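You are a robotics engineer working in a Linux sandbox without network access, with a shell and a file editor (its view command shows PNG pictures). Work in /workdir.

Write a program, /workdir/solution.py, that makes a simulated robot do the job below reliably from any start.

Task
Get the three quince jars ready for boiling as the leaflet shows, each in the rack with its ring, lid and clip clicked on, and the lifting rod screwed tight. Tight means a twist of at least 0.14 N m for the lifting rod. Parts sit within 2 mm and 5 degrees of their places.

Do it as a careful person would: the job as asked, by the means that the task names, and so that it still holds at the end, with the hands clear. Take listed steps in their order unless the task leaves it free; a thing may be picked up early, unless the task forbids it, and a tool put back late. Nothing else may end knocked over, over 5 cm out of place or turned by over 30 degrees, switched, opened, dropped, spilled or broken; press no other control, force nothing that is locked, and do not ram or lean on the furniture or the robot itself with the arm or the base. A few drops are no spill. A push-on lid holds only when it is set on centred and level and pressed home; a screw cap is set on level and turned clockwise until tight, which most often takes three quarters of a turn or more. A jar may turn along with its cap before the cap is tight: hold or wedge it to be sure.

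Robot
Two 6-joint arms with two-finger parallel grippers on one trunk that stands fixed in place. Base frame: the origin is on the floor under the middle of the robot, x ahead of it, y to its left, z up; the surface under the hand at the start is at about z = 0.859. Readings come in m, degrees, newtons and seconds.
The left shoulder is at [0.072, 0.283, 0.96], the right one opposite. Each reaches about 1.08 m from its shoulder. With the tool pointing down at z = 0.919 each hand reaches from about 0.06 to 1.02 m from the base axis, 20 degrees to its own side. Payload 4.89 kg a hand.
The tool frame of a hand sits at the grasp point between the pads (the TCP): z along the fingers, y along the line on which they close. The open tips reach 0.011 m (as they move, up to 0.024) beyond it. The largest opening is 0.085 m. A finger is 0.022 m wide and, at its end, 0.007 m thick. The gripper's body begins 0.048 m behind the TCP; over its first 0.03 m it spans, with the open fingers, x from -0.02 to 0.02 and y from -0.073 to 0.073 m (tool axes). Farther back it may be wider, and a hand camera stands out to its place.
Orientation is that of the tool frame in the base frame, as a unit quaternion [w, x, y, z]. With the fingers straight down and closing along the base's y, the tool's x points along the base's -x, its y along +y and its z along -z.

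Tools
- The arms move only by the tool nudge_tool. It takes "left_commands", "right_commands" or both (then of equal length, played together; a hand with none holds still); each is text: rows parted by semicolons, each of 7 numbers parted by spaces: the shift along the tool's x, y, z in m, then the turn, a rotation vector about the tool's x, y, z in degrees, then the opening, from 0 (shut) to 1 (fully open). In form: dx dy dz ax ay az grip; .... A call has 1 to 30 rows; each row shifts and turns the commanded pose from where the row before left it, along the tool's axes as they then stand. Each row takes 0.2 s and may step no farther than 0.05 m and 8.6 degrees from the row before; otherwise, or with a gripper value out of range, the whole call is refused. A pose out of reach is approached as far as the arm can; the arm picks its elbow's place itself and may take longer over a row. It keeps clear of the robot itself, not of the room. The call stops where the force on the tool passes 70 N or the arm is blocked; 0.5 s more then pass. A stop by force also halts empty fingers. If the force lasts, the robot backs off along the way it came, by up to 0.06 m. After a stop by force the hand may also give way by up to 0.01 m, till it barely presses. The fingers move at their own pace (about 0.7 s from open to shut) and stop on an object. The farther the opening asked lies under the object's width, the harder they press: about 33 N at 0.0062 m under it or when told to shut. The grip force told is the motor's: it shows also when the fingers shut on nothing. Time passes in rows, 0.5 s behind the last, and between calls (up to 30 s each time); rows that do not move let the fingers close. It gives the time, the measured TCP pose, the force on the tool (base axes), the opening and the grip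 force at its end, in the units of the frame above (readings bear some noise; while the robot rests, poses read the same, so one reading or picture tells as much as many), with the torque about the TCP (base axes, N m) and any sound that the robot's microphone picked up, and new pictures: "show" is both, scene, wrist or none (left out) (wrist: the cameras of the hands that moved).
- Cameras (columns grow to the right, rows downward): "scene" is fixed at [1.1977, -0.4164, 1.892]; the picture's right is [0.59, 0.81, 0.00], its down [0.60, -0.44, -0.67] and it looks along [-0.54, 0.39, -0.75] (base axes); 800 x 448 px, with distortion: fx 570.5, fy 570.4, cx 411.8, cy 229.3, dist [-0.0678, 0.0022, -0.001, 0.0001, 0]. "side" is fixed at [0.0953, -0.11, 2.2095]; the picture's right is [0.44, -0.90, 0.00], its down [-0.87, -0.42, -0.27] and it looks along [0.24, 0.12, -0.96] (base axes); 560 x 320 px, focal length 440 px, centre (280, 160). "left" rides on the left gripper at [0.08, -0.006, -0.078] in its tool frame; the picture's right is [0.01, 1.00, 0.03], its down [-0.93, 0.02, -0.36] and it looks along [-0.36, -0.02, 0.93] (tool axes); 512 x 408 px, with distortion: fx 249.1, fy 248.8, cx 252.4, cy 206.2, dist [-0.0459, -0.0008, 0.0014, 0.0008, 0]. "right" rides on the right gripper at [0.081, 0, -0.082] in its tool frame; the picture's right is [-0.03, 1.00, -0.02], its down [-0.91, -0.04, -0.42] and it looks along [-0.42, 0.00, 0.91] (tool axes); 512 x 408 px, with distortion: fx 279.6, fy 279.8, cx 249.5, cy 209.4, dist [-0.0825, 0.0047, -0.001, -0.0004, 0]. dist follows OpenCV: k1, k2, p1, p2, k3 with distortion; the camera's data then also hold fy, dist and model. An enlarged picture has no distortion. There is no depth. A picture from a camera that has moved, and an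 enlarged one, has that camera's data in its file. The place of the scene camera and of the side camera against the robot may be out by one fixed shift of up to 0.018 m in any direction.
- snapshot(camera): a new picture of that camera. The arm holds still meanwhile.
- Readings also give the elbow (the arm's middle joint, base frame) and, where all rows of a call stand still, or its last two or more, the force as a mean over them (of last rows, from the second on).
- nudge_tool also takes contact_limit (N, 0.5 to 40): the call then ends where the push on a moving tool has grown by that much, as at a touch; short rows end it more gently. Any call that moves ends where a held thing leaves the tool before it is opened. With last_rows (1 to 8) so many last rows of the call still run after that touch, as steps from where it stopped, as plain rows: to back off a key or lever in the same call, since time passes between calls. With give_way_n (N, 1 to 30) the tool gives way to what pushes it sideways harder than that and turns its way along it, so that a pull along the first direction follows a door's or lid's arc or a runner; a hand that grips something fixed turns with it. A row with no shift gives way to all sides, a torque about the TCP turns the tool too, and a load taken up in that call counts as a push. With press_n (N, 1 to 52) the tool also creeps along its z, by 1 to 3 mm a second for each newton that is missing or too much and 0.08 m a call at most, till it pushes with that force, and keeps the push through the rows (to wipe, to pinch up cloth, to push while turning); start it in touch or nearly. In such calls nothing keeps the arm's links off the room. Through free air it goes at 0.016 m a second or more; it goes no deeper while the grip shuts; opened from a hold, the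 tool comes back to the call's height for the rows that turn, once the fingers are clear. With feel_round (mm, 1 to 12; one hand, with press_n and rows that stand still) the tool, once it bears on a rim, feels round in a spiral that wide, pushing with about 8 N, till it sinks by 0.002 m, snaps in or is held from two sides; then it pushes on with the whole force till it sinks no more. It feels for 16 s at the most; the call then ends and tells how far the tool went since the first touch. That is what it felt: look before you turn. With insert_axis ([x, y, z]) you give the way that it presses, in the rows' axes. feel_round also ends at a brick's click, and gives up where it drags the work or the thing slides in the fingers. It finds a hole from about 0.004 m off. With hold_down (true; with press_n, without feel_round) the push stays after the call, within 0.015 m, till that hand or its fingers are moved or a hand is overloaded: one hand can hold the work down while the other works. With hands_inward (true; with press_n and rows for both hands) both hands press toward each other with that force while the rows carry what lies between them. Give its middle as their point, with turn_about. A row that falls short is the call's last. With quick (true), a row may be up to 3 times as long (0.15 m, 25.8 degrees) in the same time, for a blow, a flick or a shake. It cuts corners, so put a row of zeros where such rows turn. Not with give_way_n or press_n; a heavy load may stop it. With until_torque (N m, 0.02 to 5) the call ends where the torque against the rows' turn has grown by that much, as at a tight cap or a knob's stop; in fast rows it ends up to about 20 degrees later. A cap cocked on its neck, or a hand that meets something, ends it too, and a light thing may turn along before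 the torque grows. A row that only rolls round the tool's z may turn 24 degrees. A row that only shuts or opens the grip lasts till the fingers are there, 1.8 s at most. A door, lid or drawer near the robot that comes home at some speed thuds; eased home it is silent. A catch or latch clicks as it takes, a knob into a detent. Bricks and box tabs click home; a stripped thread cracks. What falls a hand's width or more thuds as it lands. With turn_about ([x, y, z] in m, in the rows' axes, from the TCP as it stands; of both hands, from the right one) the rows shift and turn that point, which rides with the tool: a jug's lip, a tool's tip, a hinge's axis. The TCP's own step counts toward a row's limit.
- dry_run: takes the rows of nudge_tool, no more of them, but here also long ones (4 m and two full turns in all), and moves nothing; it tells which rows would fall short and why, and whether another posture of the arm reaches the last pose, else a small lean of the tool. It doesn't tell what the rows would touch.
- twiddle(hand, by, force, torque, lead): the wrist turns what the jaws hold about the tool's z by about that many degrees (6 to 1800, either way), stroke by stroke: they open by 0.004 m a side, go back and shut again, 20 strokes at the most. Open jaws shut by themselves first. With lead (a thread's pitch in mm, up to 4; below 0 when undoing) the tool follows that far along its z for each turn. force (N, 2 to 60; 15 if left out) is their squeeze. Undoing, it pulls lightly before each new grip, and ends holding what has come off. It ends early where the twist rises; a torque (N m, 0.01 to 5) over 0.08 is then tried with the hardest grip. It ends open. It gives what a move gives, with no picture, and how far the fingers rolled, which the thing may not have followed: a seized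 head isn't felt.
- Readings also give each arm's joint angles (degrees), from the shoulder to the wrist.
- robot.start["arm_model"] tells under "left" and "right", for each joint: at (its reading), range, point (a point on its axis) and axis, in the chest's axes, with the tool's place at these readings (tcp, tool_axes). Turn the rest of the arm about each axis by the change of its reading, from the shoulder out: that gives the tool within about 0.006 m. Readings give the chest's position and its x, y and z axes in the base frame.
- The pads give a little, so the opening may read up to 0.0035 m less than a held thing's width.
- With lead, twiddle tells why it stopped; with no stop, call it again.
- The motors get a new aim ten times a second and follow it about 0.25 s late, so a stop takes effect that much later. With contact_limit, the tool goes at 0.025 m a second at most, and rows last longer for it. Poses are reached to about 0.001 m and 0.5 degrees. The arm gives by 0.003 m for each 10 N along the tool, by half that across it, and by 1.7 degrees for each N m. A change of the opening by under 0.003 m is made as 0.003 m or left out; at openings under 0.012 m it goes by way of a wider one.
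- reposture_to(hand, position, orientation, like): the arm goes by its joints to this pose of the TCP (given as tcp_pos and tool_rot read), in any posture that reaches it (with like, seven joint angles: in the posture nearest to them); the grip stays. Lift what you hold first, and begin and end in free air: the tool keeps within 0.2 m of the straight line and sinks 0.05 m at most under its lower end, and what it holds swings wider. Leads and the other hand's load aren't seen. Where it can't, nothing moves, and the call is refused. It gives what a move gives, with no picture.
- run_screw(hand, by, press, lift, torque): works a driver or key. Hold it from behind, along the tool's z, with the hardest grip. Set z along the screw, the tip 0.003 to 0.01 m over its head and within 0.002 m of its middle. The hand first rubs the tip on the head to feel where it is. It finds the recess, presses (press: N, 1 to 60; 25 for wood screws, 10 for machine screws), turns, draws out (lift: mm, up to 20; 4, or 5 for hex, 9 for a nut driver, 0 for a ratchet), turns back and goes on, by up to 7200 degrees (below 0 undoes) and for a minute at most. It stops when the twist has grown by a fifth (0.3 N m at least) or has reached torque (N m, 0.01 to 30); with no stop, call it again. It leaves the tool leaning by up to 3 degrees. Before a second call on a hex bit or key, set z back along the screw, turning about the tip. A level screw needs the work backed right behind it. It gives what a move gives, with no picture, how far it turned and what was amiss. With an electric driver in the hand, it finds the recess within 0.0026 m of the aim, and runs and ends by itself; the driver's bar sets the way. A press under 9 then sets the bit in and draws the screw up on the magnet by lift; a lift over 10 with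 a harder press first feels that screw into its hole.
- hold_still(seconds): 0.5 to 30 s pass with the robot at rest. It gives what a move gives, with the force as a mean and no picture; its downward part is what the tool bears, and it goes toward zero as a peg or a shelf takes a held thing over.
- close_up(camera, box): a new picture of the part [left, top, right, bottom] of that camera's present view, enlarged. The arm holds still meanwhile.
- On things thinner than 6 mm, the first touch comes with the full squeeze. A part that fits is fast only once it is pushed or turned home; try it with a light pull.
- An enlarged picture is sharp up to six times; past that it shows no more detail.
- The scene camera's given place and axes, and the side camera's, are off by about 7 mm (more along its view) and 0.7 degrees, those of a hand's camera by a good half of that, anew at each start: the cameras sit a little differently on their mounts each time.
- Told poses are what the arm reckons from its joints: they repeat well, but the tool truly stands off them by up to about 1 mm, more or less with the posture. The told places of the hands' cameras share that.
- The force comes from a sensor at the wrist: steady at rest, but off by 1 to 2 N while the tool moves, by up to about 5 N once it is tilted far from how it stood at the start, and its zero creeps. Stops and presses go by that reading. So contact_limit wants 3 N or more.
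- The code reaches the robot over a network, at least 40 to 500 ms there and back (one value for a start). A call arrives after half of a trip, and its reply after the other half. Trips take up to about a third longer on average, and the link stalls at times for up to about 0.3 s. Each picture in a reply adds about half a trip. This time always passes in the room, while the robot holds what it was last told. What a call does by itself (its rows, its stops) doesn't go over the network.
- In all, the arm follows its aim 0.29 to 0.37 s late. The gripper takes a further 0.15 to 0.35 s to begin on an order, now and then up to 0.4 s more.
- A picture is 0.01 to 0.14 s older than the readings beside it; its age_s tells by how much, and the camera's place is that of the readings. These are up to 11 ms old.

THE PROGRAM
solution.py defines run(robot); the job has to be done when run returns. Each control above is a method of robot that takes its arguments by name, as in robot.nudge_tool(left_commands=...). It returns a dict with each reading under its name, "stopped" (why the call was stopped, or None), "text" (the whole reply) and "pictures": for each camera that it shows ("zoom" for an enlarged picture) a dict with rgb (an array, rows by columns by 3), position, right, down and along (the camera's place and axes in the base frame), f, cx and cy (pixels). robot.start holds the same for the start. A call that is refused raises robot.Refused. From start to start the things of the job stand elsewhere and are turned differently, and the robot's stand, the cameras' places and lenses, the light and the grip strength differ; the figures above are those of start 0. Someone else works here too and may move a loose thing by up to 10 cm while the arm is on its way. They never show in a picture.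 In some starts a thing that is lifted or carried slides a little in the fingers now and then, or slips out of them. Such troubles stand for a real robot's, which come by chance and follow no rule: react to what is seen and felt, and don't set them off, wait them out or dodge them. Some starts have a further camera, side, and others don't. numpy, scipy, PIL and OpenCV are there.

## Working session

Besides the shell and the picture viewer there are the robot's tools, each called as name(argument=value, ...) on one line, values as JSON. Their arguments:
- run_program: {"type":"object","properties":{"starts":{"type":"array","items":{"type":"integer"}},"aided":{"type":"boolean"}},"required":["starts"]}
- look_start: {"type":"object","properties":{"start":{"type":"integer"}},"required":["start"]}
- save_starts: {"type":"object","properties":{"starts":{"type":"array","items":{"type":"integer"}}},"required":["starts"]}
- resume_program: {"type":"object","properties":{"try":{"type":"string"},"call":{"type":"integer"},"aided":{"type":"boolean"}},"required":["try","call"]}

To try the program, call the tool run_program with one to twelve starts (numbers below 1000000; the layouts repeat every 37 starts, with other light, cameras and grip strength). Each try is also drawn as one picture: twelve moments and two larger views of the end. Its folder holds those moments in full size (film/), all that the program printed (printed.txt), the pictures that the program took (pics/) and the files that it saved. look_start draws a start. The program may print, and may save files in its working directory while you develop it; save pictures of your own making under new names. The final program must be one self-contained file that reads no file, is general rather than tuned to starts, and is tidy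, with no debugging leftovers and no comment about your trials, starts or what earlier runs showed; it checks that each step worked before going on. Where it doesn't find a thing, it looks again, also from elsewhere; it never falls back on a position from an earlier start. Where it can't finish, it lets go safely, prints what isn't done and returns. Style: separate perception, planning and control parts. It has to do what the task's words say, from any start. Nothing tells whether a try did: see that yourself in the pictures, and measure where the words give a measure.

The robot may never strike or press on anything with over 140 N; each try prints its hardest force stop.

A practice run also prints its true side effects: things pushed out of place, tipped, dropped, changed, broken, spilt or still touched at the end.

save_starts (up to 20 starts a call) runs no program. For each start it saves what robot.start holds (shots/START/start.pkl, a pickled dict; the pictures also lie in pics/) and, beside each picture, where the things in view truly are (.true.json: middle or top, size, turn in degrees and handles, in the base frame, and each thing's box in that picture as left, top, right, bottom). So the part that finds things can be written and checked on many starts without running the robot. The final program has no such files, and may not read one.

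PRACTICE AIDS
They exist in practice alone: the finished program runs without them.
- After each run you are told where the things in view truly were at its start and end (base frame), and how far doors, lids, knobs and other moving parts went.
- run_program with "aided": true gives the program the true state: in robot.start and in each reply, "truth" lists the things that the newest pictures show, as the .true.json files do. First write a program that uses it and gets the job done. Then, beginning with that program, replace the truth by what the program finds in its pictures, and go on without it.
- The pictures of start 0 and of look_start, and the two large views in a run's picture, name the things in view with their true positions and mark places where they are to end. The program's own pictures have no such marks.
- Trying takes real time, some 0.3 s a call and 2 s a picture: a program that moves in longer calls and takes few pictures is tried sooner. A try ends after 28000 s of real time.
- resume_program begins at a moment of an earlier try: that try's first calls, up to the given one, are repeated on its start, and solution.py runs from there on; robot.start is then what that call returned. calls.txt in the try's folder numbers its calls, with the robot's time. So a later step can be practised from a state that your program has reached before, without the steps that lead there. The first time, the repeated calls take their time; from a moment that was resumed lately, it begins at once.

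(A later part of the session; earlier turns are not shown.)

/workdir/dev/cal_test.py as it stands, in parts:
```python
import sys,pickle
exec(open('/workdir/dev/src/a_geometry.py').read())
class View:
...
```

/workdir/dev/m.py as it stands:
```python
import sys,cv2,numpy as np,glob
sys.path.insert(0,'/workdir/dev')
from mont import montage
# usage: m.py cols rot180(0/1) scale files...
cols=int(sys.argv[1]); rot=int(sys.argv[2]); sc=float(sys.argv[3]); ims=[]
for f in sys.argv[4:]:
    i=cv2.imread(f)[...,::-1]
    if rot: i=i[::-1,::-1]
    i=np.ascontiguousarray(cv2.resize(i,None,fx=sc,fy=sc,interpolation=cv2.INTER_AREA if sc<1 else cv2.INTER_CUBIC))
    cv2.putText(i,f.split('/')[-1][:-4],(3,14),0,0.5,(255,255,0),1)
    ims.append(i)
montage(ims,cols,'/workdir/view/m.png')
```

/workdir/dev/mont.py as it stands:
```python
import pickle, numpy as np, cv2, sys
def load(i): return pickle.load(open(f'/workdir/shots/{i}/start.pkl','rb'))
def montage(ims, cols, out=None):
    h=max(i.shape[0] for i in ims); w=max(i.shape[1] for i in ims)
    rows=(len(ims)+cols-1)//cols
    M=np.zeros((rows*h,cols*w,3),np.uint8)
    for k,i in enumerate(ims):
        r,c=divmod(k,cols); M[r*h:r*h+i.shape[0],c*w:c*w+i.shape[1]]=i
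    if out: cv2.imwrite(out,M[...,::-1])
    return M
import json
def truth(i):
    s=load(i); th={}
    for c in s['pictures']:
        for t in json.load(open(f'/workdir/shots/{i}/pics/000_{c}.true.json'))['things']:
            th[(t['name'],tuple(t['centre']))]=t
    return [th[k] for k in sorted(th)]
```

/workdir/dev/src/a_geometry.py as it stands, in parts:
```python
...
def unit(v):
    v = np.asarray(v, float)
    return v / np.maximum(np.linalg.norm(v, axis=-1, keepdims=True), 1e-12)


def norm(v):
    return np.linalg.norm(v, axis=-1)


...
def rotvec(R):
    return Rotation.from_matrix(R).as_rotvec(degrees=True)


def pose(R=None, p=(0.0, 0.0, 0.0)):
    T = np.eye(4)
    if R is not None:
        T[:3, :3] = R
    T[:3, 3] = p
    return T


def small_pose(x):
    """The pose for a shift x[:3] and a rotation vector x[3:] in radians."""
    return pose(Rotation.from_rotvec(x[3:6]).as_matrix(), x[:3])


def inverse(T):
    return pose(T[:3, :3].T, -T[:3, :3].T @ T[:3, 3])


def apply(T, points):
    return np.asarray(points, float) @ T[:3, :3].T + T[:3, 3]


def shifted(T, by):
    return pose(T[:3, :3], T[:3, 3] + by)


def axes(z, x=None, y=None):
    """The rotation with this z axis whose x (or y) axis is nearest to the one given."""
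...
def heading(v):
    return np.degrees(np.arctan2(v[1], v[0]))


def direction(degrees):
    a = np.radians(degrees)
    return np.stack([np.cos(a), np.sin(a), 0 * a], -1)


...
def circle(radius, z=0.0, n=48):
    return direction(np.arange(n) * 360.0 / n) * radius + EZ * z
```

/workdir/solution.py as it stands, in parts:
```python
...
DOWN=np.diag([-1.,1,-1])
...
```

View /workdir/view/m.png

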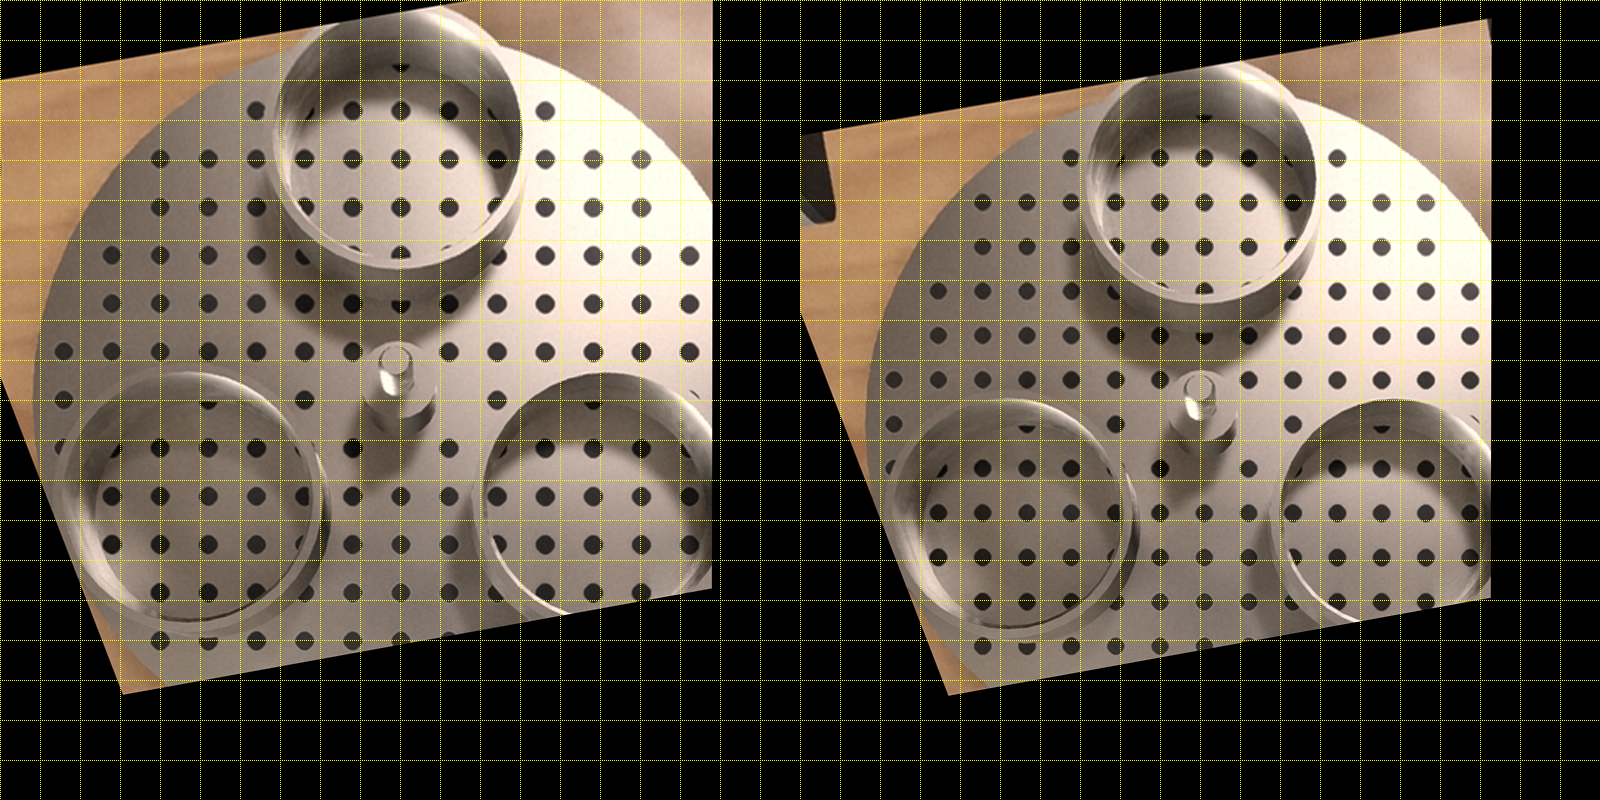

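```bash
cd /workdir; ls . dev dev/src runs
```

```text
.:
dev
pics
runs
shots
solution.py
start0
view

dev:
cal_test.py
lib0.py
m.py
mont.py
plan_view.py
src
t1.py

dev/src:
a_geometry.py

runs:
003_start0
004_start15
004_start22
```

```bash
cd /workdir; cat > dev/src/c_view.py <<'E'


# ======================================================================================
# Perception: cameras and the rack, whose grid of holes also calibrates the hand cameras
# ======================================================================================

class View:
    """One picture with its camera. `fix` corrects the camera pose that the robot tells."""

    def __init__(self, picture, fix=None, tool=None, width=None):
        self.rgb = np.ascontiguousarray(picture["rgb"])
        frame = np.column_stack([picture["right"], picture["down"], picture["along"]])
        self.told = pose(Rotation.from_matrix(frame).as_matrix(), picture["position"])
        self.T = self.told if fix is None else self.told @ fix
        self.f = np.array([picture["f"], picture.get("fy", picture["f"])], float)
        self.centre = np.array([picture["cx"], picture["cy"]], float) - 0.5
        self.dist = np.array(picture.get("dist", np.zeros(5)), float)
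        self.size = np.array(self.rgb.shape[1::-1])
        self.tool, self.width = tool, width

    @property
    def eye(self):
        return self.T[:3, 3]

    def project(self, points, T=None):
        q = apply(inverse(self.T if T is None else T), points)
        depth = np.maximum(q[..., 2], 1e-4)
        x, y = q[..., 0] / depth, q[..., 1] / depth
        k1, k2, p1, p2, k3 = self.dist
        r2 = np.minimum(x * x + y * y, 2.8)
        gain = 1 + r2 * (k1 + r2 * (k2 + r2 * k3))
        u = x * gain + 2 * p1 * x * y + p2 * (r2 + 2 * x * x)
        v = y * gain + p1 * (r2 + 2 * y * y) + 2 * p2 * x * y
        return np.stack([u, v], -1) * self.f + self.centre

    def rays(self, pixels):
        pixels = np.asarray(pixels, float)
        K = np.array([[self.f[0], 0, self.centre[0]], [0, self.f[1], self.centre[1]], [0, 0, 1]])
        xy = cv2.undistortPoints(pixels.reshape(-1, 1, 2), K, self.dist).reshape(-1, 2)
        along = np.c_[xy, np.ones(len(xy))] @ self.T[:3, :3].T
        return unit(along).reshape(pixels.shape[:-1] + (3,))

    def on_plane(self, pixels, z):
        rays = self.rays(pixels)
        return self.eye + rays * ((z - self.eye[2]) / np.minimum(rays[..., 2], -1e-3))[..., None]

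    def inside(self, pixels, margin=1):
        return ((pixels >= margin) & (pixels <= self.size - 1 - margin)).all(-1)

    def pixel_size(self, point):
        """The length that one pixel covers at this point."""
        return max((point - self.eye) @ self.T[:3, 2], 0.02) / self.f[0]


def dark_dots(view, radius_px):
    """Centres of the round dark spots of about this radius."""
    level = np.log(view.rgb.astype(np.float32).mean(2) + 12)
    r = cv2.GaussianBlur(level, (0, 0), radius_px) - cv2.GaussianBlur(level, (0, 0), radius_px / 2)
    peak = (r == cv2.dilate(r, np.ones((5, 5)))) & (r > 0.07)
    y, x = np.array(np.nonzero(peak[2:-2, 2:-2])) + 2
    gx, gy = (r[y, x + 1] - r[y, x - 1]) / 2, (r[y + 1, x] - r[y - 1, x]) / 2
    xx, yy = r[y, x + 1] + r[y, x - 1] - 2 * r[y, x], r[y + 1, x] + r[y - 1, x] - 2 * r[y, x]
    xy = (r[y + 1, x + 1] + r[y - 1, x - 1] - r[y + 1, x - 1] - r[y - 1, x + 1]) / 4
    det = np.maximum(xx * yy - xy * xy, 1e-12)
    centres = np.c_[x - (yy * gx - xy * gy) / det, y - (xx * gy - xy * gx) / det]
    return centres[det > 0.19 * (xx + yy) ** 2]


def lattice_members(points, pitch):
    """Indices of the biggest patch of points that have square-grid neighbours."""
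    if len(points) < 20:
        return np.zeros(0, int)
    gap, near = cKDTree(points).query(points, 5)
    step = points[near[:, 1:]] - points[:, None]
    good = np.abs(gap[:, 1:] / pitch - 1) < 0.16
    square = np.abs((np.exp(4j * np.arctan2(step[..., 1], step[..., 0])) * good).sum(1))
    members = np.nonzero(square > 1.9)[0]
    if len(members) < 12:
        return np.zeros(0, int)
    patches = cKDTree(points[members]).query_ball_point(points[members], 8 * pitch)
    return members[max(patches, key=len)]


def holes_showing(T, eye, scale):
    """Which of the holes the collars leave in sight of this eye."""
    holes = RACK_HOLES * scale
    to_eye = apply(inverse(T), eye) - holes
    showing = np.ones(len(holes), bool)
    for z in np.linspace(0, COLLAR_HEIGHT * scale, 5):
        through = holes + to_eye * (z / to_eye[:, 2:])
        reach = norm(through[:, None, :2] - SEATS[:, :2] * scale)
        showing &= (np.abs(reach - 28.7 * MM * scale) > 2.8 * MM).all(1)
    return showing


def spot_rack(view, z):
    """The pose of the empty rack and its apparent scale, taking its plate to be at height z."""
    pixel = (view.eye[2] - z) / max(-view.T[2, 2], 0.5) / view.f[0]
    dots = dark_dots(view, max(2.4 * MM / pixel, 1.5))
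    if len(dots) < 60:
        return None
    points = view.on_plane(dots, z)[:, :2]
    patch = points[lattice_members(points, 0.965 * HOLE_PITCH)]
    if len(patch) < 40:
        return None
    middle = patch.mean(0)
    turns, pitches = np.meshgrid(np.arange(0, 90, 0.5), np.arange(0.82, 1.12, 0.005) * HOLE_PITCH)
    waves = [np.exp(2j * np.pi * (direction(turns + a)[..., :2] / pitches[..., None])
                    @ (patch - middle).T).mean(-1) for a in (0, 90)]
    best = np.unravel_index(np.argmax(np.abs(waves[0]) + np.abs(waves[1])), turns.shape)
    turn, pitch = turns[best], pitches[best]
    frame = rot(EZ, turn)[:2, :2]
    origin = middle + frame @ [np.angle(w[best]) for w in waves] * pitch / (2 * np.pi)
    grid = (points - origin) @ frame / pitch
    seen = {tuple(ij) for ij in np.round(grid[norm(grid - np.round(grid)) < 0.2]).astype(int)}
    cells = np.round(RACK_HOLES[:, :2] / HOLE_PITCH)
    ranked = []
    for i, j, quarter in itertools.product(range(-4, 5), range(-4, 5), range(4)):
        T = pose(rot(EZ, turn + 90 * quarter), [*(origin + frame @ [i, j] * pitch), z])
        where = np.round(cells @ rot(EZ, 90 * quarter)[:2, :2].T + [i, j]).astype(int)
        found = np.array([tuple(ij) in seen for ij in where])
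        showing = holes_showing(T, view.eye, pitch / HOLE_PITCH)
        ranked.append(((found & showing).sum() - (found & ~showing).sum(), T))
    ranked.sort(key=lambda entry: -entry[0])
    if ranked[0][0] < 60 or ranked[0][0] < ranked[1][0] + 10:
        return None
    return ranked[0][1], pitch / HOLE_PITCH


def match_holes(view, rack, scale):
    """Pairs the holes of a rack that stands about there with the spots in the picture."""
    holes = RACK_HOLES[holes_showing(rack, view.eye, scale)]
    pixel = view.pixel_size(rack[:3, 3])
    dots = dark_dots(view, max(2.4 * MM / pixel, 1.5))
    if len(dots) < 10:
        return holes[:0], dots[:0]
    expected = view.project(apply(rack, holes * scale))
    gap, nearest = cKDTree(dots).query(expected)
    keep = gap < 4.5 * MM / pixel
    for limit in (2.0, 1.0, 0.6):
        if keep.sum() < 10:
            return holes[:0], dots[:0]
        basis = np.c_[expected, np.ones(len(expected))]
        trend = np.linalg.lstsq(basis[keep], dots[nearest[keep]], rcond=None)[0]
        gap, nearest = cKDTree(dots).query(basis @ trend)
        keep = gap < limit * MM / pixel
    return holes[keep], dots[nearest[keep]]


def calibrate(views, z):
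    """The camera's correction, the rack's pose and the parts' scale from views of the rack."""
    sightings = []
    for view in views:
        spotted = spot_rack(view, z)
        if spotted:
            holes, dots = match_holes(view, *spotted)
            if len(holes) > 30:
                sightings.append((view, holes, dots, spotted))
    if len(sightings) < max(len(views) - 2, 2):
        return None
    rack, scale = sightings[-1][3]

    def misses(x):
        T = rack @ small_pose(x[6:12])
        return [(view.project(apply(T, holes * x[12]), view.told @ small_pose(x[:6])) - dots)
                * view.pixel_size(rack[:3, 3]) / MM for view, holes, dots, _ in sightings]

    def residual(x):
        return np.r_[np.concatenate(misses(x)).ravel(), x[:3] / 0.02, x[3:6] / 0.04]

    x = least_squares(residual, np.r_[np.zeros(12), scale], loss="soft_l1", f_scale=0.3,
                      x_scale="jac").x
    if max(np.median(norm(miss)) for miss in misses(x)) > 1.0:
        return None
    return small_pose(x[:6]), rack @ small_pose(x[6:12]), x[12]
E
cat > dev/src/b_shapes.py <<'E'


# ======================================================================================
# Shapes of the parts at full scale (the scale of a set is measured on its rack)
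# ======================================================================================

NOMINAL_TABLE = 0.859
PLATE_HEIGHT = 8 * MM
COLLAR_HEIGHT = 15 * MM
HOLE_PITCH = 12 * MM
RACK_HOLES = np.array([(i, j, 0) for i in range(-7, 8) for j in range(-7, 8)
                       if 1 < i * i + j * j <= 50]) * HOLE_PITCH
SEATS = direction(np.array([90.0, 210.0, 330.0])) * 55 * MM
E
cat > dev/src/g_hand.py <<'E'


# ======================================================================================
# Control: the two hands
# ======================================================================================

FULL_OPENING = 0.085


class Link:
    """The robot and its newest readings."""

    def __init__(self, robot):
        self.robot = robot
        self.reply = robot.start

    def call(self, tool, **arguments):
        reply = getattr(self.robot, tool)(**arguments)
        if "left_tcp_pos" in reply:
            self.reply = reply
        return reply


class Hand:
    """One arm with its gripper and camera. `aim` follows the pose that was last commanded."""

    def __init__(self, link, name):
        self.link, self.name = link, name
        self.aim = self.tool
        self.opening = min(self.width, FULL_OPENING)
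        self.fix = np.eye(4)
        self.lens = View(link.robot.start["pictures"][name])
        self.mount = inverse(self.tool) @ self.lens.told

    def read(self, what):
        return np.array(self.link.reply[f"{self.name}_{what}"], float)

    @property
    def tool(self):
        R = Rotation.from_quat(np.roll(self.read("tool_rot"), -1)).as_matrix()
        return pose(R, self.read("tcp_pos"))

    @property
    def width(self):
        return float(self.read("grip_width"))

    def rows(self, goals, step, turn):
        """The straight way through the goals, as (row, pose after it)."""
        rows, last = [], self.aim
        for goal in goals:
            start = last
            shift, spin = goal[:3, 3] - start[:3, 3], rotvec(start[:3, :3].T @ goal[:3, :3])
            count = int(np.ceil(max(norm(shift) / step, norm(spin) / turn, 1)))
            for share in np.arange(1, count + 1) / count:
                here = pose(start[:3, :3] @ rot(spin, norm(spin) * share),
                            start[:3, 3] + shift * share)
                change = inverse(last) @ here
                numbers = [*change[:3, 3], *rotvec(change[:3, :3]), self.opening / FULL_OPENING]
                rows.append((" ".join(f"{n:.6f}" for n in numbers), here))
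                last = here
        return rows

    def move(self, *goals, step=0.045, turn=8.0, opening=None, **options):
        """Goes through the goals; returns why it was stopped, or None."""
        if opening is not None:
            self.opening = float(np.clip(opening, 0, FULL_OPENING))
        rows = self.rows(goals, step, turn)
        for first in range(0, len(rows), 30):
            batch = rows[first:first + 30]
            commands = {f"{self.name}_commands": ";".join(row for row, _ in batch)}
            stopped = self.link.call("nudge_tool", **commands, **options)["stopped"]
            self.aim = batch[-1][1]
            lag = inverse(self.aim) @ self.tool
            if stopped or norm(lag[:3, 3]) > 1.5 * MM or norm(rotvec(lag[:3, :3])) > 0.6:
                self.aim = self.tool
            if stopped:
                return stopped
        return None

    def settle(self, goal, tolerance=0.35 * MM):
        """Works off what is left between the measured pose and the goal."""
        for _ in range(4):
            miss = inverse(self.tool) @ goal
            if norm(miss[:2, 3]) < tolerance and norm(rotvec(miss[:3, :3])) < 0.4:
                return
            self.move(self.aim @ miss)

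    def grip(self, opening):
        self.move(self.aim, opening=opening)
        return self.width

    def look(self):
        picture = self.link.call("snapshot", camera=self.name)["pictures"][self.name]
        return View(picture, self.fix, self.tool, self.width)

    def look_at(self, point, radius):
        """An enlarged picture of the ball of this radius around the point."""
        camera = self.tool @ self.mount @ self.fix
        rim = point + circle(radius, n=12) @ axes(point - camera[:3, 3]).T
        pixels = self.lens.project(rim, camera)
        size = self.lens.size
        half = size / 2 * np.clip((np.ptp(pixels, axis=0) / size).max(), 1 / 6, 1)
        middle = np.clip((pixels.min(0) + pixels.max(0)) / 2, half, size - half)
        box = [int(round(n)) for n in (*(middle - half), *(middle + half))]
        picture = self.link.call("close_up", camera=self.name, box=box)["pictures"]["zoom"]
        return View(picture, self.fix, self.tool, self.width)

    def viewpoint(self, point, R, distance):
        """The tool pose of orientation R whose camera has the point in the middle."""
        camera = pose(R) @ self.mount
        return pose(R, point - camera[:3, 2] * distance - camera[:3, 3])
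E
cat > dev/rec.py <<'E'


import pickle, time, json
class Rec:
    """dev only: logs calls"""
    def __init__(s,robot):
        s.r=robot; s.start=robot.start; s.Refused=robot.Refused; s.n=0; s.f=open('log.txt','w'); s.truth=robot.start.get('truth'); s.t0=time.time()
        global LOG; LOG=s
        if not all(h in s.start.get('pictures',{}) for h in ('left','right')) or 'left_tcp_pos' not in s.start:
            st=dict(robot.hold_still(seconds=0.5)); st['pictures']={h:robot.snapshot(camera=h)['pictures'][h] for h in ('left','right')}
            if 'arm_model' in s.start: st['arm_model']=s.start['arm_model']
            s.start=st; s.n=3
    def say(s,*a): print(*a,file=s.f,flush=True)
    def __getattr__(s,tool):
        def call(**kw):
            t=time.time()
            rep=getattr(s.r,tool)(**kw); s.n+=1
            h='left' if 'left_commands' in kw else 'right' if 'right_commands' in kw else kw.get('hand')
            o={k:(v.count(';')+1 if 'commands' in k else v) for k,v in kw.items()}
            line=f'#{s.n} [{time.time()-s.t0:.0f}s] t={rep.get("t")} {tool} {o}'
            if h: line+=f' p={rep[h+"_tcp_pos"]} F={rep[h+"_force"]} M={rep[h+"_torque"]} w={rep[h+"_grip_width"]} ff={rep[h+"_finger_force"]}'
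            if rep.get('stopped'): line+=' STOP: '+str(rep['stopped'])
            extra=[l for l in rep['text'].split('\n') if l and not l.startswith(('left_','right_','t:','chest','left joints','right joints'))]
            if extra and tool not in('close_up','snapshot'): line+=' | '+' / '.join(extra)
            s.say(line)
            if rep.get('truth'): s.truth=rep['truth']
            return rep
        return call
def dbg(*a): LOG.say(*[np.round(x,4).tolist() if isinstance(x,(np.ndarray,float)) else x for x in a])
def tru(name,near=None):
    L=[t for t in LOG.truth if t['name']==name]
    if near is not None: L.sort(key=lambda t:norm(np.array(t['centre'])-near))
    return L
E
cat > dev/exp1.py <<'E'
def tipz(w): return 0.011+np.sqrt(.05749**2-(w/2-.0055)**2)-.044
def cal(H,c):
    V=[]
    for yaw,pitch,roll,d in ((0,0,0,.25),(0,20,18,.19),(0,15,-22,.19),(80,0,0,.2),(0,-12,0,.17),(-80,0,0,.2)):
        H.move(H.viewpoint(c,rot(EZ,yaw)@rot(EX,roll)@rot(EY,pitch)@DOWN,d)); V.append(H.look())
    H.fix,H.rack,s=calibrate(V,c[2]); dbg('cal',H.fix[:3,3],H.rack,s); return s
def run(robot):
    robot=Rec(robot); link=Link(robot); L=Hand(link,'left'); R=Hand(link,'right')
    T0=list(LOG.truth); get=lambda n:[t for t in T0 if t['name']==n]
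    c=np.array(get('bottling rack')[0]['centre'])-[0,0,.007]
    pl,pr=pose(DOWN,[.45,.45,1.15]),pose(DOWN,[.45,-.35,1.15])
    L.move(pl); s=cal(R,c); R.move(pr); s=(s+cal(L,c))/2; L.move(pl)
    shots={}
    def around(H,name,p,r,views):
        for yaw,pitch,d in views:
            g=H.viewpoint(p,rot(EZ,yaw)@rot(EY,pitch)@DOWN,d)
            H.move(shifted(H.aim,[0,0,.03]),shifted(g,[0,0,.03]),g); v=H.look_at(p,r); shots.setdefault(name,[]).append(v.__dict__)
    P=lambda t:np.array(t['centre'])
    around(L,'clip',P([t for t in get('spring clip') if t['tilt']==90][0]),.04,[(0,22,.2),(60,60,.22),(-60,55,.22)])
    L.move(pl)
    around(L,'jar',np.array([0.413,0.406,0.914]),.05,[(0,22,.22),(0,65,.22),(-70,65,.22)])
    L.move(pl)
    around(R,'lid',P(get('glass lid')[0]),.035,[(0,22,.17),(0,65,.17),(70,60,.17)])
    around(R,'ring',P(get('rubber ring')[0]),.04,[(0,22,.17),(0,-25,.17)])
    around(R,'stud',c+[0,0,.012],.03,[(0,-25,.17),(70,-45,.17)])
    around(R,'rack',c+[0,0,.005],.09,[(70,-45,.22)])
    around(R,'rod',P(get('lifting rod')[0]),.08,[(70,-55,.24)])
    R.move(shifted(R.aim,[0,-.05,.08]),pr)
    # look at each other's gripper
    L.move(pose(DOWN,[.5,.25,1.08]))
    R.move(R.viewpoint(np.array([.5,.25,1.14]),rot(EZ,80)@rot(EY,-60)@DOWN,.33))
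    for yaw,w in ((0,.085),(90,.085),(90,.055),(90,.02),(90,0)):
        L.move(pose(rot(EZ,yaw)@DOWN,[.5,.25,1.08])); L.grip(w)
        v=R.look_at(np.array([.5,.25,1.15]),.13); v.other=(L.tool,L.width); shots.setdefault('grip',[]).append(v.__dict__)
        shots.setdefault('own',[]).append(L.look().__dict__)
    R.move(pr); L.move(pl,opening=.085)
    pickle.dump(dict(shots=shots,s=s,fix=(L.fix,R.fix),rack=(L.rack,R.rack),T0=T0),open('data.pkl','wb'))
E
cat dev/src/{a_,b_,c_,g_}*.py dev/rec.py dev/exp1.py > solution.py; cat > dev/t2.py <<'E'
import sys,time; sys.path.insert(0,'/workdir')
from solution import *
for run in ('004_start15','004_start22'):
  log=pickle.load(open(f'/workdir/runs/{run}/log.pkl','rb'))
  for hand in ('left','right'):
    V=[View(list(r['pictures'].values())[0]) for h,r in log if h==hand][:11]
    t=time.time(); print([spot_rack(v,0.867) is not None for v in V],time.time()-t)
    r=calibrate(V,0.867); print(r and (r[0][:3,3]*1000,r[1][:3,3],heading(r[1][:3,0]),r[2]))
E
python3 dev/t2.py
```

```text
[True, True, True, True, True, True, True, True, True, True, True] 1.7651338577270508
(array([-3.7720574 ,  1.94992647,  0.41151806]), array([0.55150151, 0.07788256, 0.87571646]), np.float64(-95.3168191900837), np.float64(0.9456847529376097))
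[True, True, True, True, True, True, True, True, True, True, True] 1.692103385925293
(array([-0.88387841,  1.99223493, -1.92355007]), array([0.55148242, 0.07792611, 0.87576262]), np.float64(-95.41937023309475), np.float64(0.9521834367018439))
[True, True, True, True, True, True, True, True, True, True, True] 1.7057929039001465
(array([ 1.62667328,  1.02861353, -4.60698895]), array([ 0.62524724, -0.02616011,  0.87555232]), np.float64(-99.43521019705258), np.float64(1.0010594914134308))
[True, True, True, True, True, True, True, True, True, True, True] 1.6585679054260254
(array([0.85117099, 1.00462461, 1.1001184 ]), array([ 0.62483014, -0.02614106,  0.87569176]), np.float64(-100.19609317809876), np.float64(1.001816962877097))
```

run_program(starts=[15], aided=true)

```text
start 15: the program ran to its end; ended at 138 s after 84 calls; force stops 0; side effects: none; picture: runs/005_start15/film.png
truly, at the start (base frame, m): bottling rack middle [0.551, 0.078, 0.882], turned -95.0 degrees; bottling jar middle [0.413, 0.406, 0.914], turned 33.0 degrees; rubber ring middle [0.564, -0.104, 0.89], turned 5.0 degrees; glass lid middle [0.426, -0.085, 0.887], turned -85.0 degrees; bottling jar middle [0.554, 0.445, 0.914], turned 81.0 degrees; rubber ring middle [0.57, -0.195, 0.89], turned -173.0 degrees; glass lid middle [0.388, -0.219, 0.887], turned -64.0 degrees; bottling jar middle [0.487, 0.381, 0.914], turned -150.0 degrees; rubber ring middle [0.576, -0.286, 0.89], turned -2.0 degrees; glass lid middle [0.484, -0.297, 0.887], turned -41.0 degrees; spring clip middle [0.64, 0.392, 0.884], turned 25.0 degrees; spring clip middle [0.365, 0.465, 0.885], turned -11.0 degrees; spring clip middle [0.601, 0.271, 0.901], turned -153.0 degrees; lifting rod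 middle [0.539, 0.254, 0.948], turned -136.0 degrees; bottling rack right board middle [0.502, -0.197, 0.878], turned -88.0 degrees; bottling rack left board middle [0.491, 0.363, 0.888], turned -86.0 degrees
truly, at the end (base frame, m): bottling rack middle [0.551, 0.078, 0.882], turned -95.0 degrees; bottling jar middle [0.413, 0.406, 0.914], turned 33.0 degrees; rubber ring middle [0.564, -0.104, 0.89], turned 5.0 degrees; glass lid middle [0.426, -0.085, 0.887], turned -85.0 degrees; bottling jar middle [0.554, 0.445, 0.914], turned 81.0 degrees; rubber ring middle [0.57, -0.195, 0.89], turned -173.0 degrees; glass lid middle [0.388, -0.219, 0.887], turned -64.0 degrees; bottling jar middle [0.436, 0.348, 0.914], turned -147.0 degrees; rubber ring middle [0.576, -0.286, 0.89], turned -2.0 degrees; glass lid middle [0.484, -0.297, 0.887], turned -41.0 degrees; spring clip middle [0.64, 0.392, 0.884], turned 25.0 degrees; spring clip middle [0.365, 0.465, 0.885], turned -11.0 degrees; spring clip middle [0.601, 0.271, 0.901], turned -153.0 degrees; lifting rod middle [0.488, 0.206, 0.885], turned -11.0 degrees; bottling rack left board middle [0.491, 0.363, 0.888], turned -86.0 degrees; juice glass middle [0.6, 0.558, 0.909], turned 66.0 degrees
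truly, parts that move: fondue fork drawer slides from 0 (shut) to 361 (open) mm: 0 at the start, 0 to 0 on the way, 0 at the end; linen drawer slides from 0 (shut) to 361 (open) mm: 0 at the start, 0 to 0 on the way, 0 at the end
```

```bash
cd /workdir; D=$(ls -d runs/*_start15|tail -1); echo $D; grep -E "STOP|\||^cal" $D/log.txt | cut -c1-400; tail -12 $D/log.txt | cut -c1-200; python3 dev/m.py 5 1 0.75 $D/pics/*zoom.png
```

```text
runs/005_start15
cal [-0.0009, 0.0015, -0.0015] [[-0.0936, 0.9956, -0.0006, 0.5514], [-0.9956, -0.0936, -0.0022, 0.0778], [-0.0022, 0.0004, 1.0, 0.8762], [0.0, 0.0, 0.0, 1.0]] 0.9486
cal [-0.0046, 0.0021, -0.0009] [[-0.0953, 0.9954, 0.0005, 0.5516], [-0.9954, -0.0953, -0.0025, 0.0778], [-0.0024, -0.0007, 1.0, 0.8759], [0.0, 0.0, 0.0, 1.0]] 0.9517
#44 [68s] t=81.6 nudge_tool {'right_commands': 8} p=[0.4905, -0.0726, 0.9359] F=[-1.5, 0.4, -0.2] M=[-0.06, 0.04, 0.07] w=0.0852 ff=0.0 STOP: stopped in row 8 (right hand): the arm was blocked; the commanded pose is now the measured one | the right wrist leant on something, up to 20 N / stops so far: 1 / stopped in row 8 (right hand): the arm was blocked; the commanded pose is now the measured one
#46 [71s] t=85.2 nudge_tool {'right_commands': 11} p=[0.4366, -0.0237, 0.9159] F=[-0.5, 1.5, -0.6] M=[-0.23, 0.0, 0.16] w=0.0852 ff=0.0 | stops so far: 1
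#48 [75s] t=88.9 nudge_tool {'right_commands': 12} p=[0.5944, -0.0922, 0.9508] F=[0.1, -0.1, -0.3] M=[0.01, 0.05, 0.01] w=0.0852 ff=0.0 | stops so far: 1
#50 [77s] t=91.8 nudge_tool {'right_commands': 8} p=[0.5397, -0.0924, 0.9538] F=[0.1, 0.2, 0.5] M=[-0.06, 0.02, -0.01] w=0.0852 ff=0.1 | stops so far: 1
#52 [80s] t=94.5 nudge_tool {'right_commands': 7} p=[0.5268, 0.0893, 0.9505] F=[0.3, 0.2, 0.7] M=[-0.07, 0.03, -0.01] w=0.0852 ff=0.1 | stops so far: 1
#54 [83s] t=98.2 nudge_tool {'right_commands': 12} p=[0.5253, 0.0398, 0.9384] F=[-0.2, -1.2, 1.3] M=[-0.05, 0.03, 0.02] w=0.0852 ff=0.2 | stops so far: 1
#56 [85s] t=100.3 nudge_tool {'right_commands': 4} p=[0.5075, -0.0039, 0.948] F=[-0.6, -0.9, 1.0] M=[-0.06, -0.02, -0.02] w=0.0852 ff=0.1 | stops so far: 1
#58 [87s] t=102.8 nudge_tool {'right_commands': 6} p=[0.4852, 0.1447, 1.0016] F=[-0.4, -1.2, 1.2] M=[-0.07, 0.02, -0.01] w=0.0852 ff=0.1 | stops so far: 1
#60 [91s] t=106.9 nudge_tool {'right_commands': 14} p=[0.4492, -0.3504, 1.1486] F=[0.5, 0.0, -0.5] M=[-0.02, 0.06, 0.0] w=0.0852 ff=0.1 | stops so far: 1
#61 [92s] t=108.9 nudge_tool {'left_commands': 5} p=[0.4998, 0.2505, 1.0787] F=[0.1, -0.2, -0.1] M=[0.03, 0.02, 0.01] w=0.0852 ff=0.0 | stops so far: 1
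#62 [95s] t=112.4 nudge_tool {'right_commands': 13} p=[0.4474, 0.0404, 1.1878] F=[-0.9, -1.6, 0.6] M=[0.0, -0.03, -0.05] w=0.0852 ff=0.1 | stops so far: 1
#63 [95s] t=113.5 nudge_tool {'left_commands': 1} p=[0.5006, 0.2499, 1.0797] F=[-0.2, -0.3, -0.3] M=[0.04, -0.02, 0.01] w=0.0852 ff=0.0 | stops so far: 1
#64 [97s] t=114.6 nudge_tool {'left_commands': 1} p=[0.5006, 0.2499, 1.0798] F=[0.1, -0.3, -0.3] M=[0.04, 0.02, 0.0] w=0.0852 ff=0.0 | stops so far: 1
#67 [101s] t=118.7 nudge_tool {'left_commands': 12} p=[0.5006, 0.2499, 1.0797] F=[0.3, -0.1, -0.6] M=[0.02, 0.05, 0.01] w=0.0852 ff=0.0 | stops so far: 1
#68 [101s] t=119.8 nudge_tool {'left_commands': 1} p=[0.5006, 0.2499, 1.0798] F=[0.2, 0.3, -0.9] M=[-0.04, 0.03, 0.0] w=0.0852 ff=0.1 | stops so far: 1
#71 [104s] t=121.7 nudge_tool {'left_commands': 1} p=[0.5005, 0.2499, 1.0797] F=[0.4, 0.0, -0.8] M=[0.0, 0.06, 0.01] w=0.0852 ff=0.1 | stops so far: 1
#72 [105s] t=123.2 nudge_tool {'left_commands': 1} p=[0.5006, 0.2499, 1.0798] F=[0.4, 0.1, -0.9] M=[-0.01, 0.06, 0.01] w=0.0553 ff=0.0 | stops so far: 1
#75 [107s] t=125.1 nudge_tool {'left_commands': 1} p=[0.5005, 0.2499, 1.0798] F=[0.1, 0.0, -0.9] M=[0.01, 0.02, 0.01] w=0.0553 ff=0.1 | stops so far: 1
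#76 [108s] t=126.9 nudge_tool {'left_commands': 1} p=[0.5006, 0.2499, 1.0798] F=[0.4, 0.0, -0.8] M=[0.01, 0.07, 0.0] w=0.0204 ff=0.0 | stops so far: 1
#79 [111s] t=128.8 nudge_tool {'left_commands': 1} p=[0.5006, 0.2499, 1.0798] F=[0.2, 0.0, -0.7] M=[0.01, 0.04, 0.01] w=0.0204 ff=0.1 | stops so far: 1
#80 [112s] t=130.5 nudge_tool {'left_commands': 1} p=[0.5006, 0.2499, 1.0798] F=[0.3, -0.1, -0.8] M=[0.01, 0.04, 0.01] w=0.0 ff=30.0 | stops so far: 1
#83 [117s] t=134.8 nudge_tool {'right_commands': 13} p=[0.4502, -0.3498, 1.149] F=[0.3, 0.2, -0.5] M=[-0.05, 0.04, 0.01] w=0.0852 ff=0.1 | stops so far: 1
#84 [119s] t=138.1 nudge_tool {'left_commands': 12} p=[0.4497, 0.4499, 1.149] F=[0.7, -0.5, -0.5] M=[0.08, 0.09, -0.01] w=0.0848 ff=0.0 | stops so far: 1
#73 [105s] t=None close_up {'camera': 'right', 'box': [147, 119, 370, 298]}
#74 [106s] t=None snapshot {'camera': 'left'}
#75 [107s] t=125.1 nudge_tool {'left_commands': 1} p=[0.5005, 0.2499, 1.0798] F=[0.1, 0.0, -0.9] M=[0.01, 0.02, 0.01] w=0.0553 ff=0.1 | stops so far: 1
#76 [108s] t=126.9 nudge_tool {'left_commands': 1} p=[0.5006, 0.2499, 1.0798] F=[0.4, 0.0, -0.8] M=[0.01, 0.07, 0.0] w=0.0204 ff=0.0 | stops so far: 1
#77 [109s] t=None close_up {'camera': 'right', 'box': [147, 119, 370, 298]}
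#78 [110s] t=None snapshot {'camera': 'left'}
#79 [111s] t=128.8 nudge_tool {'left_commands': 1} p=[0.5006, 0.2499, 1.0798] F=[0.2, 0.0, -0.7] M=[0.01, 0.04, 0.01] w=0.0204 ff=0.1 | stops so far: 1
#80 [112s] t=130.5 nudge_tool {'left_commands': 1} p=[0.5006, 0.2499, 1.0798] F=[0.3, -0.1, -0.8] M=[0.01, 0.04, 0.01] w=0.0 ff=30.0 | stops so far: 1
#81 [113s] t=None close_up {'camera': 'right', 'box': [147, 119, 370, 298]}
#82 [113s] t=None snapshot {'camera': 'left'}
#83 [117s] t=134.8 nudge_tool {'right_commands': 13} p=[0.4502, -0.3498, 1.149] F=[0.3, 0.2, -0.5] M=[-0.05, 0.04, 0.01] w=0.0852 ff=0.1 | stops so far: 1
#84 [119s] t=138.1 nudge_tool {'left_commands': 12} p=[0.4497, 0.4499, 1.149] F=[0.7, -0.5, -0.5] M=[0.08, 0.09, -0.01] w=0.0848 ff=0.0 | stops so far: 1
```

View /workdir/view/m.png

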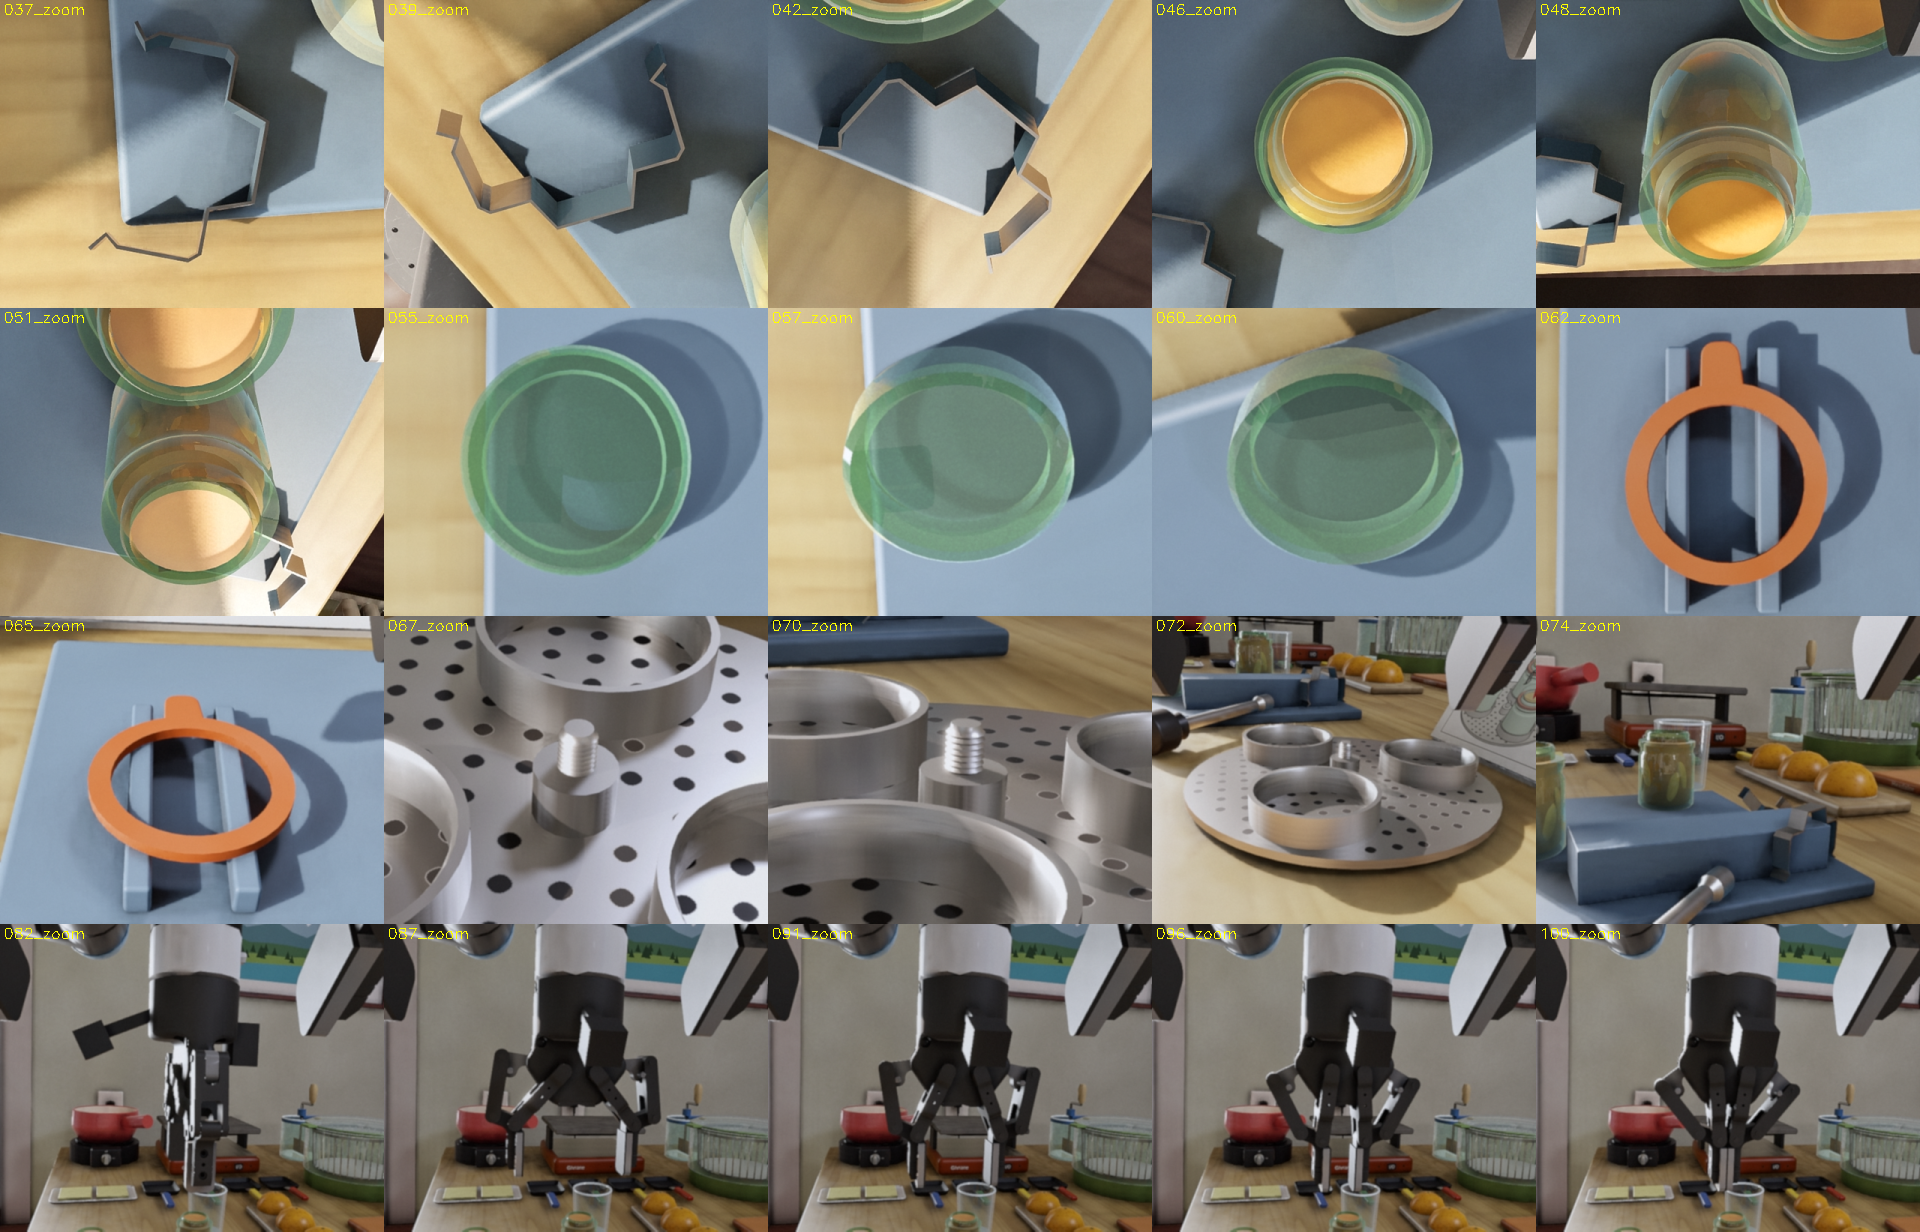

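```bash
cd /workdir; cat > dev/util.py <<'E'
import sys,time,pickle,glob,json; sys.path.insert(0,'/workdir'); sys.path.insert(0,'/workdir/dev')
from mont import *
for _f in sorted(glob.glob('/workdir/dev/src/*.py')): exec(compile(open(_f).read(),_f,'exec'))
def mk(d):
    v=View.__new__(View); v.__dict__.update(d); return v
def rect(v,T,xr,yr,res=0.1,grid=5,s=1):
    gx=np.arange(xr[0],xr[1],res); gy=np.arange(yr[1],yr[0],-res); X,Y=np.meshgrid(gx,gy)
    uv=v.project(apply(T,np.stack([X,Y,0*X],-1)*MM*s)).astype(np.float32)
    im=cv2.remap(v.rgb,uv[...,0],uv[...,1],cv2.INTER_CUBIC)
    for x in np.arange(np.ceil(xr[0]/grid)*grid,xr[1],grid):
        c=int(round((x-xr[0])/res)); im[::4,c]=(255,255,0); cv2.putText(im,str(int(x)),(c,12),0,0.35,(255,0,0),1)
    for y in np.arange(np.ceil(yr[0]/grid+.01)*grid,yr[1],grid):
        c=int(round((yr[1]-y)/res)); im[c,::4]=(255,255,0); cv2.putText(im,str(int(y)),(0,c),0,0.35,(255,0,0),1)
    return im
E
cat > dev/t3.py <<'E'
from util import *
d=pickle.load(open('/workdir/runs/005_start15/data.pkl','rb')); s=d['s']; S={k:[mk(x) for x in v] for k,v in d['shots'].items()}
table=d['rack'][0][2,3]-8*MM*s; print(s,table)
T=pose(rot(EZ,-11),[0.365,0.465,table+24*MM*s])
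ims=[rect(v,T,(-40,40),(-28,28),0.1,5,s) for v in S['clip']]
v=S['stud'][1]; c=d['rack'][1][:3,3]; h=unit((c-v.eye)*[1,1,0]); T=pose(np.column_stack([np.cross(h,EZ),EZ,-h]),c)
ims.append(rect(v,T,(-20,20),(0,28),0.05,2,s))
montage(ims,2,'view/m.png')
E
python3 dev/t3.py
```

```text
0.9501106057240052 0.8682711826906632
```

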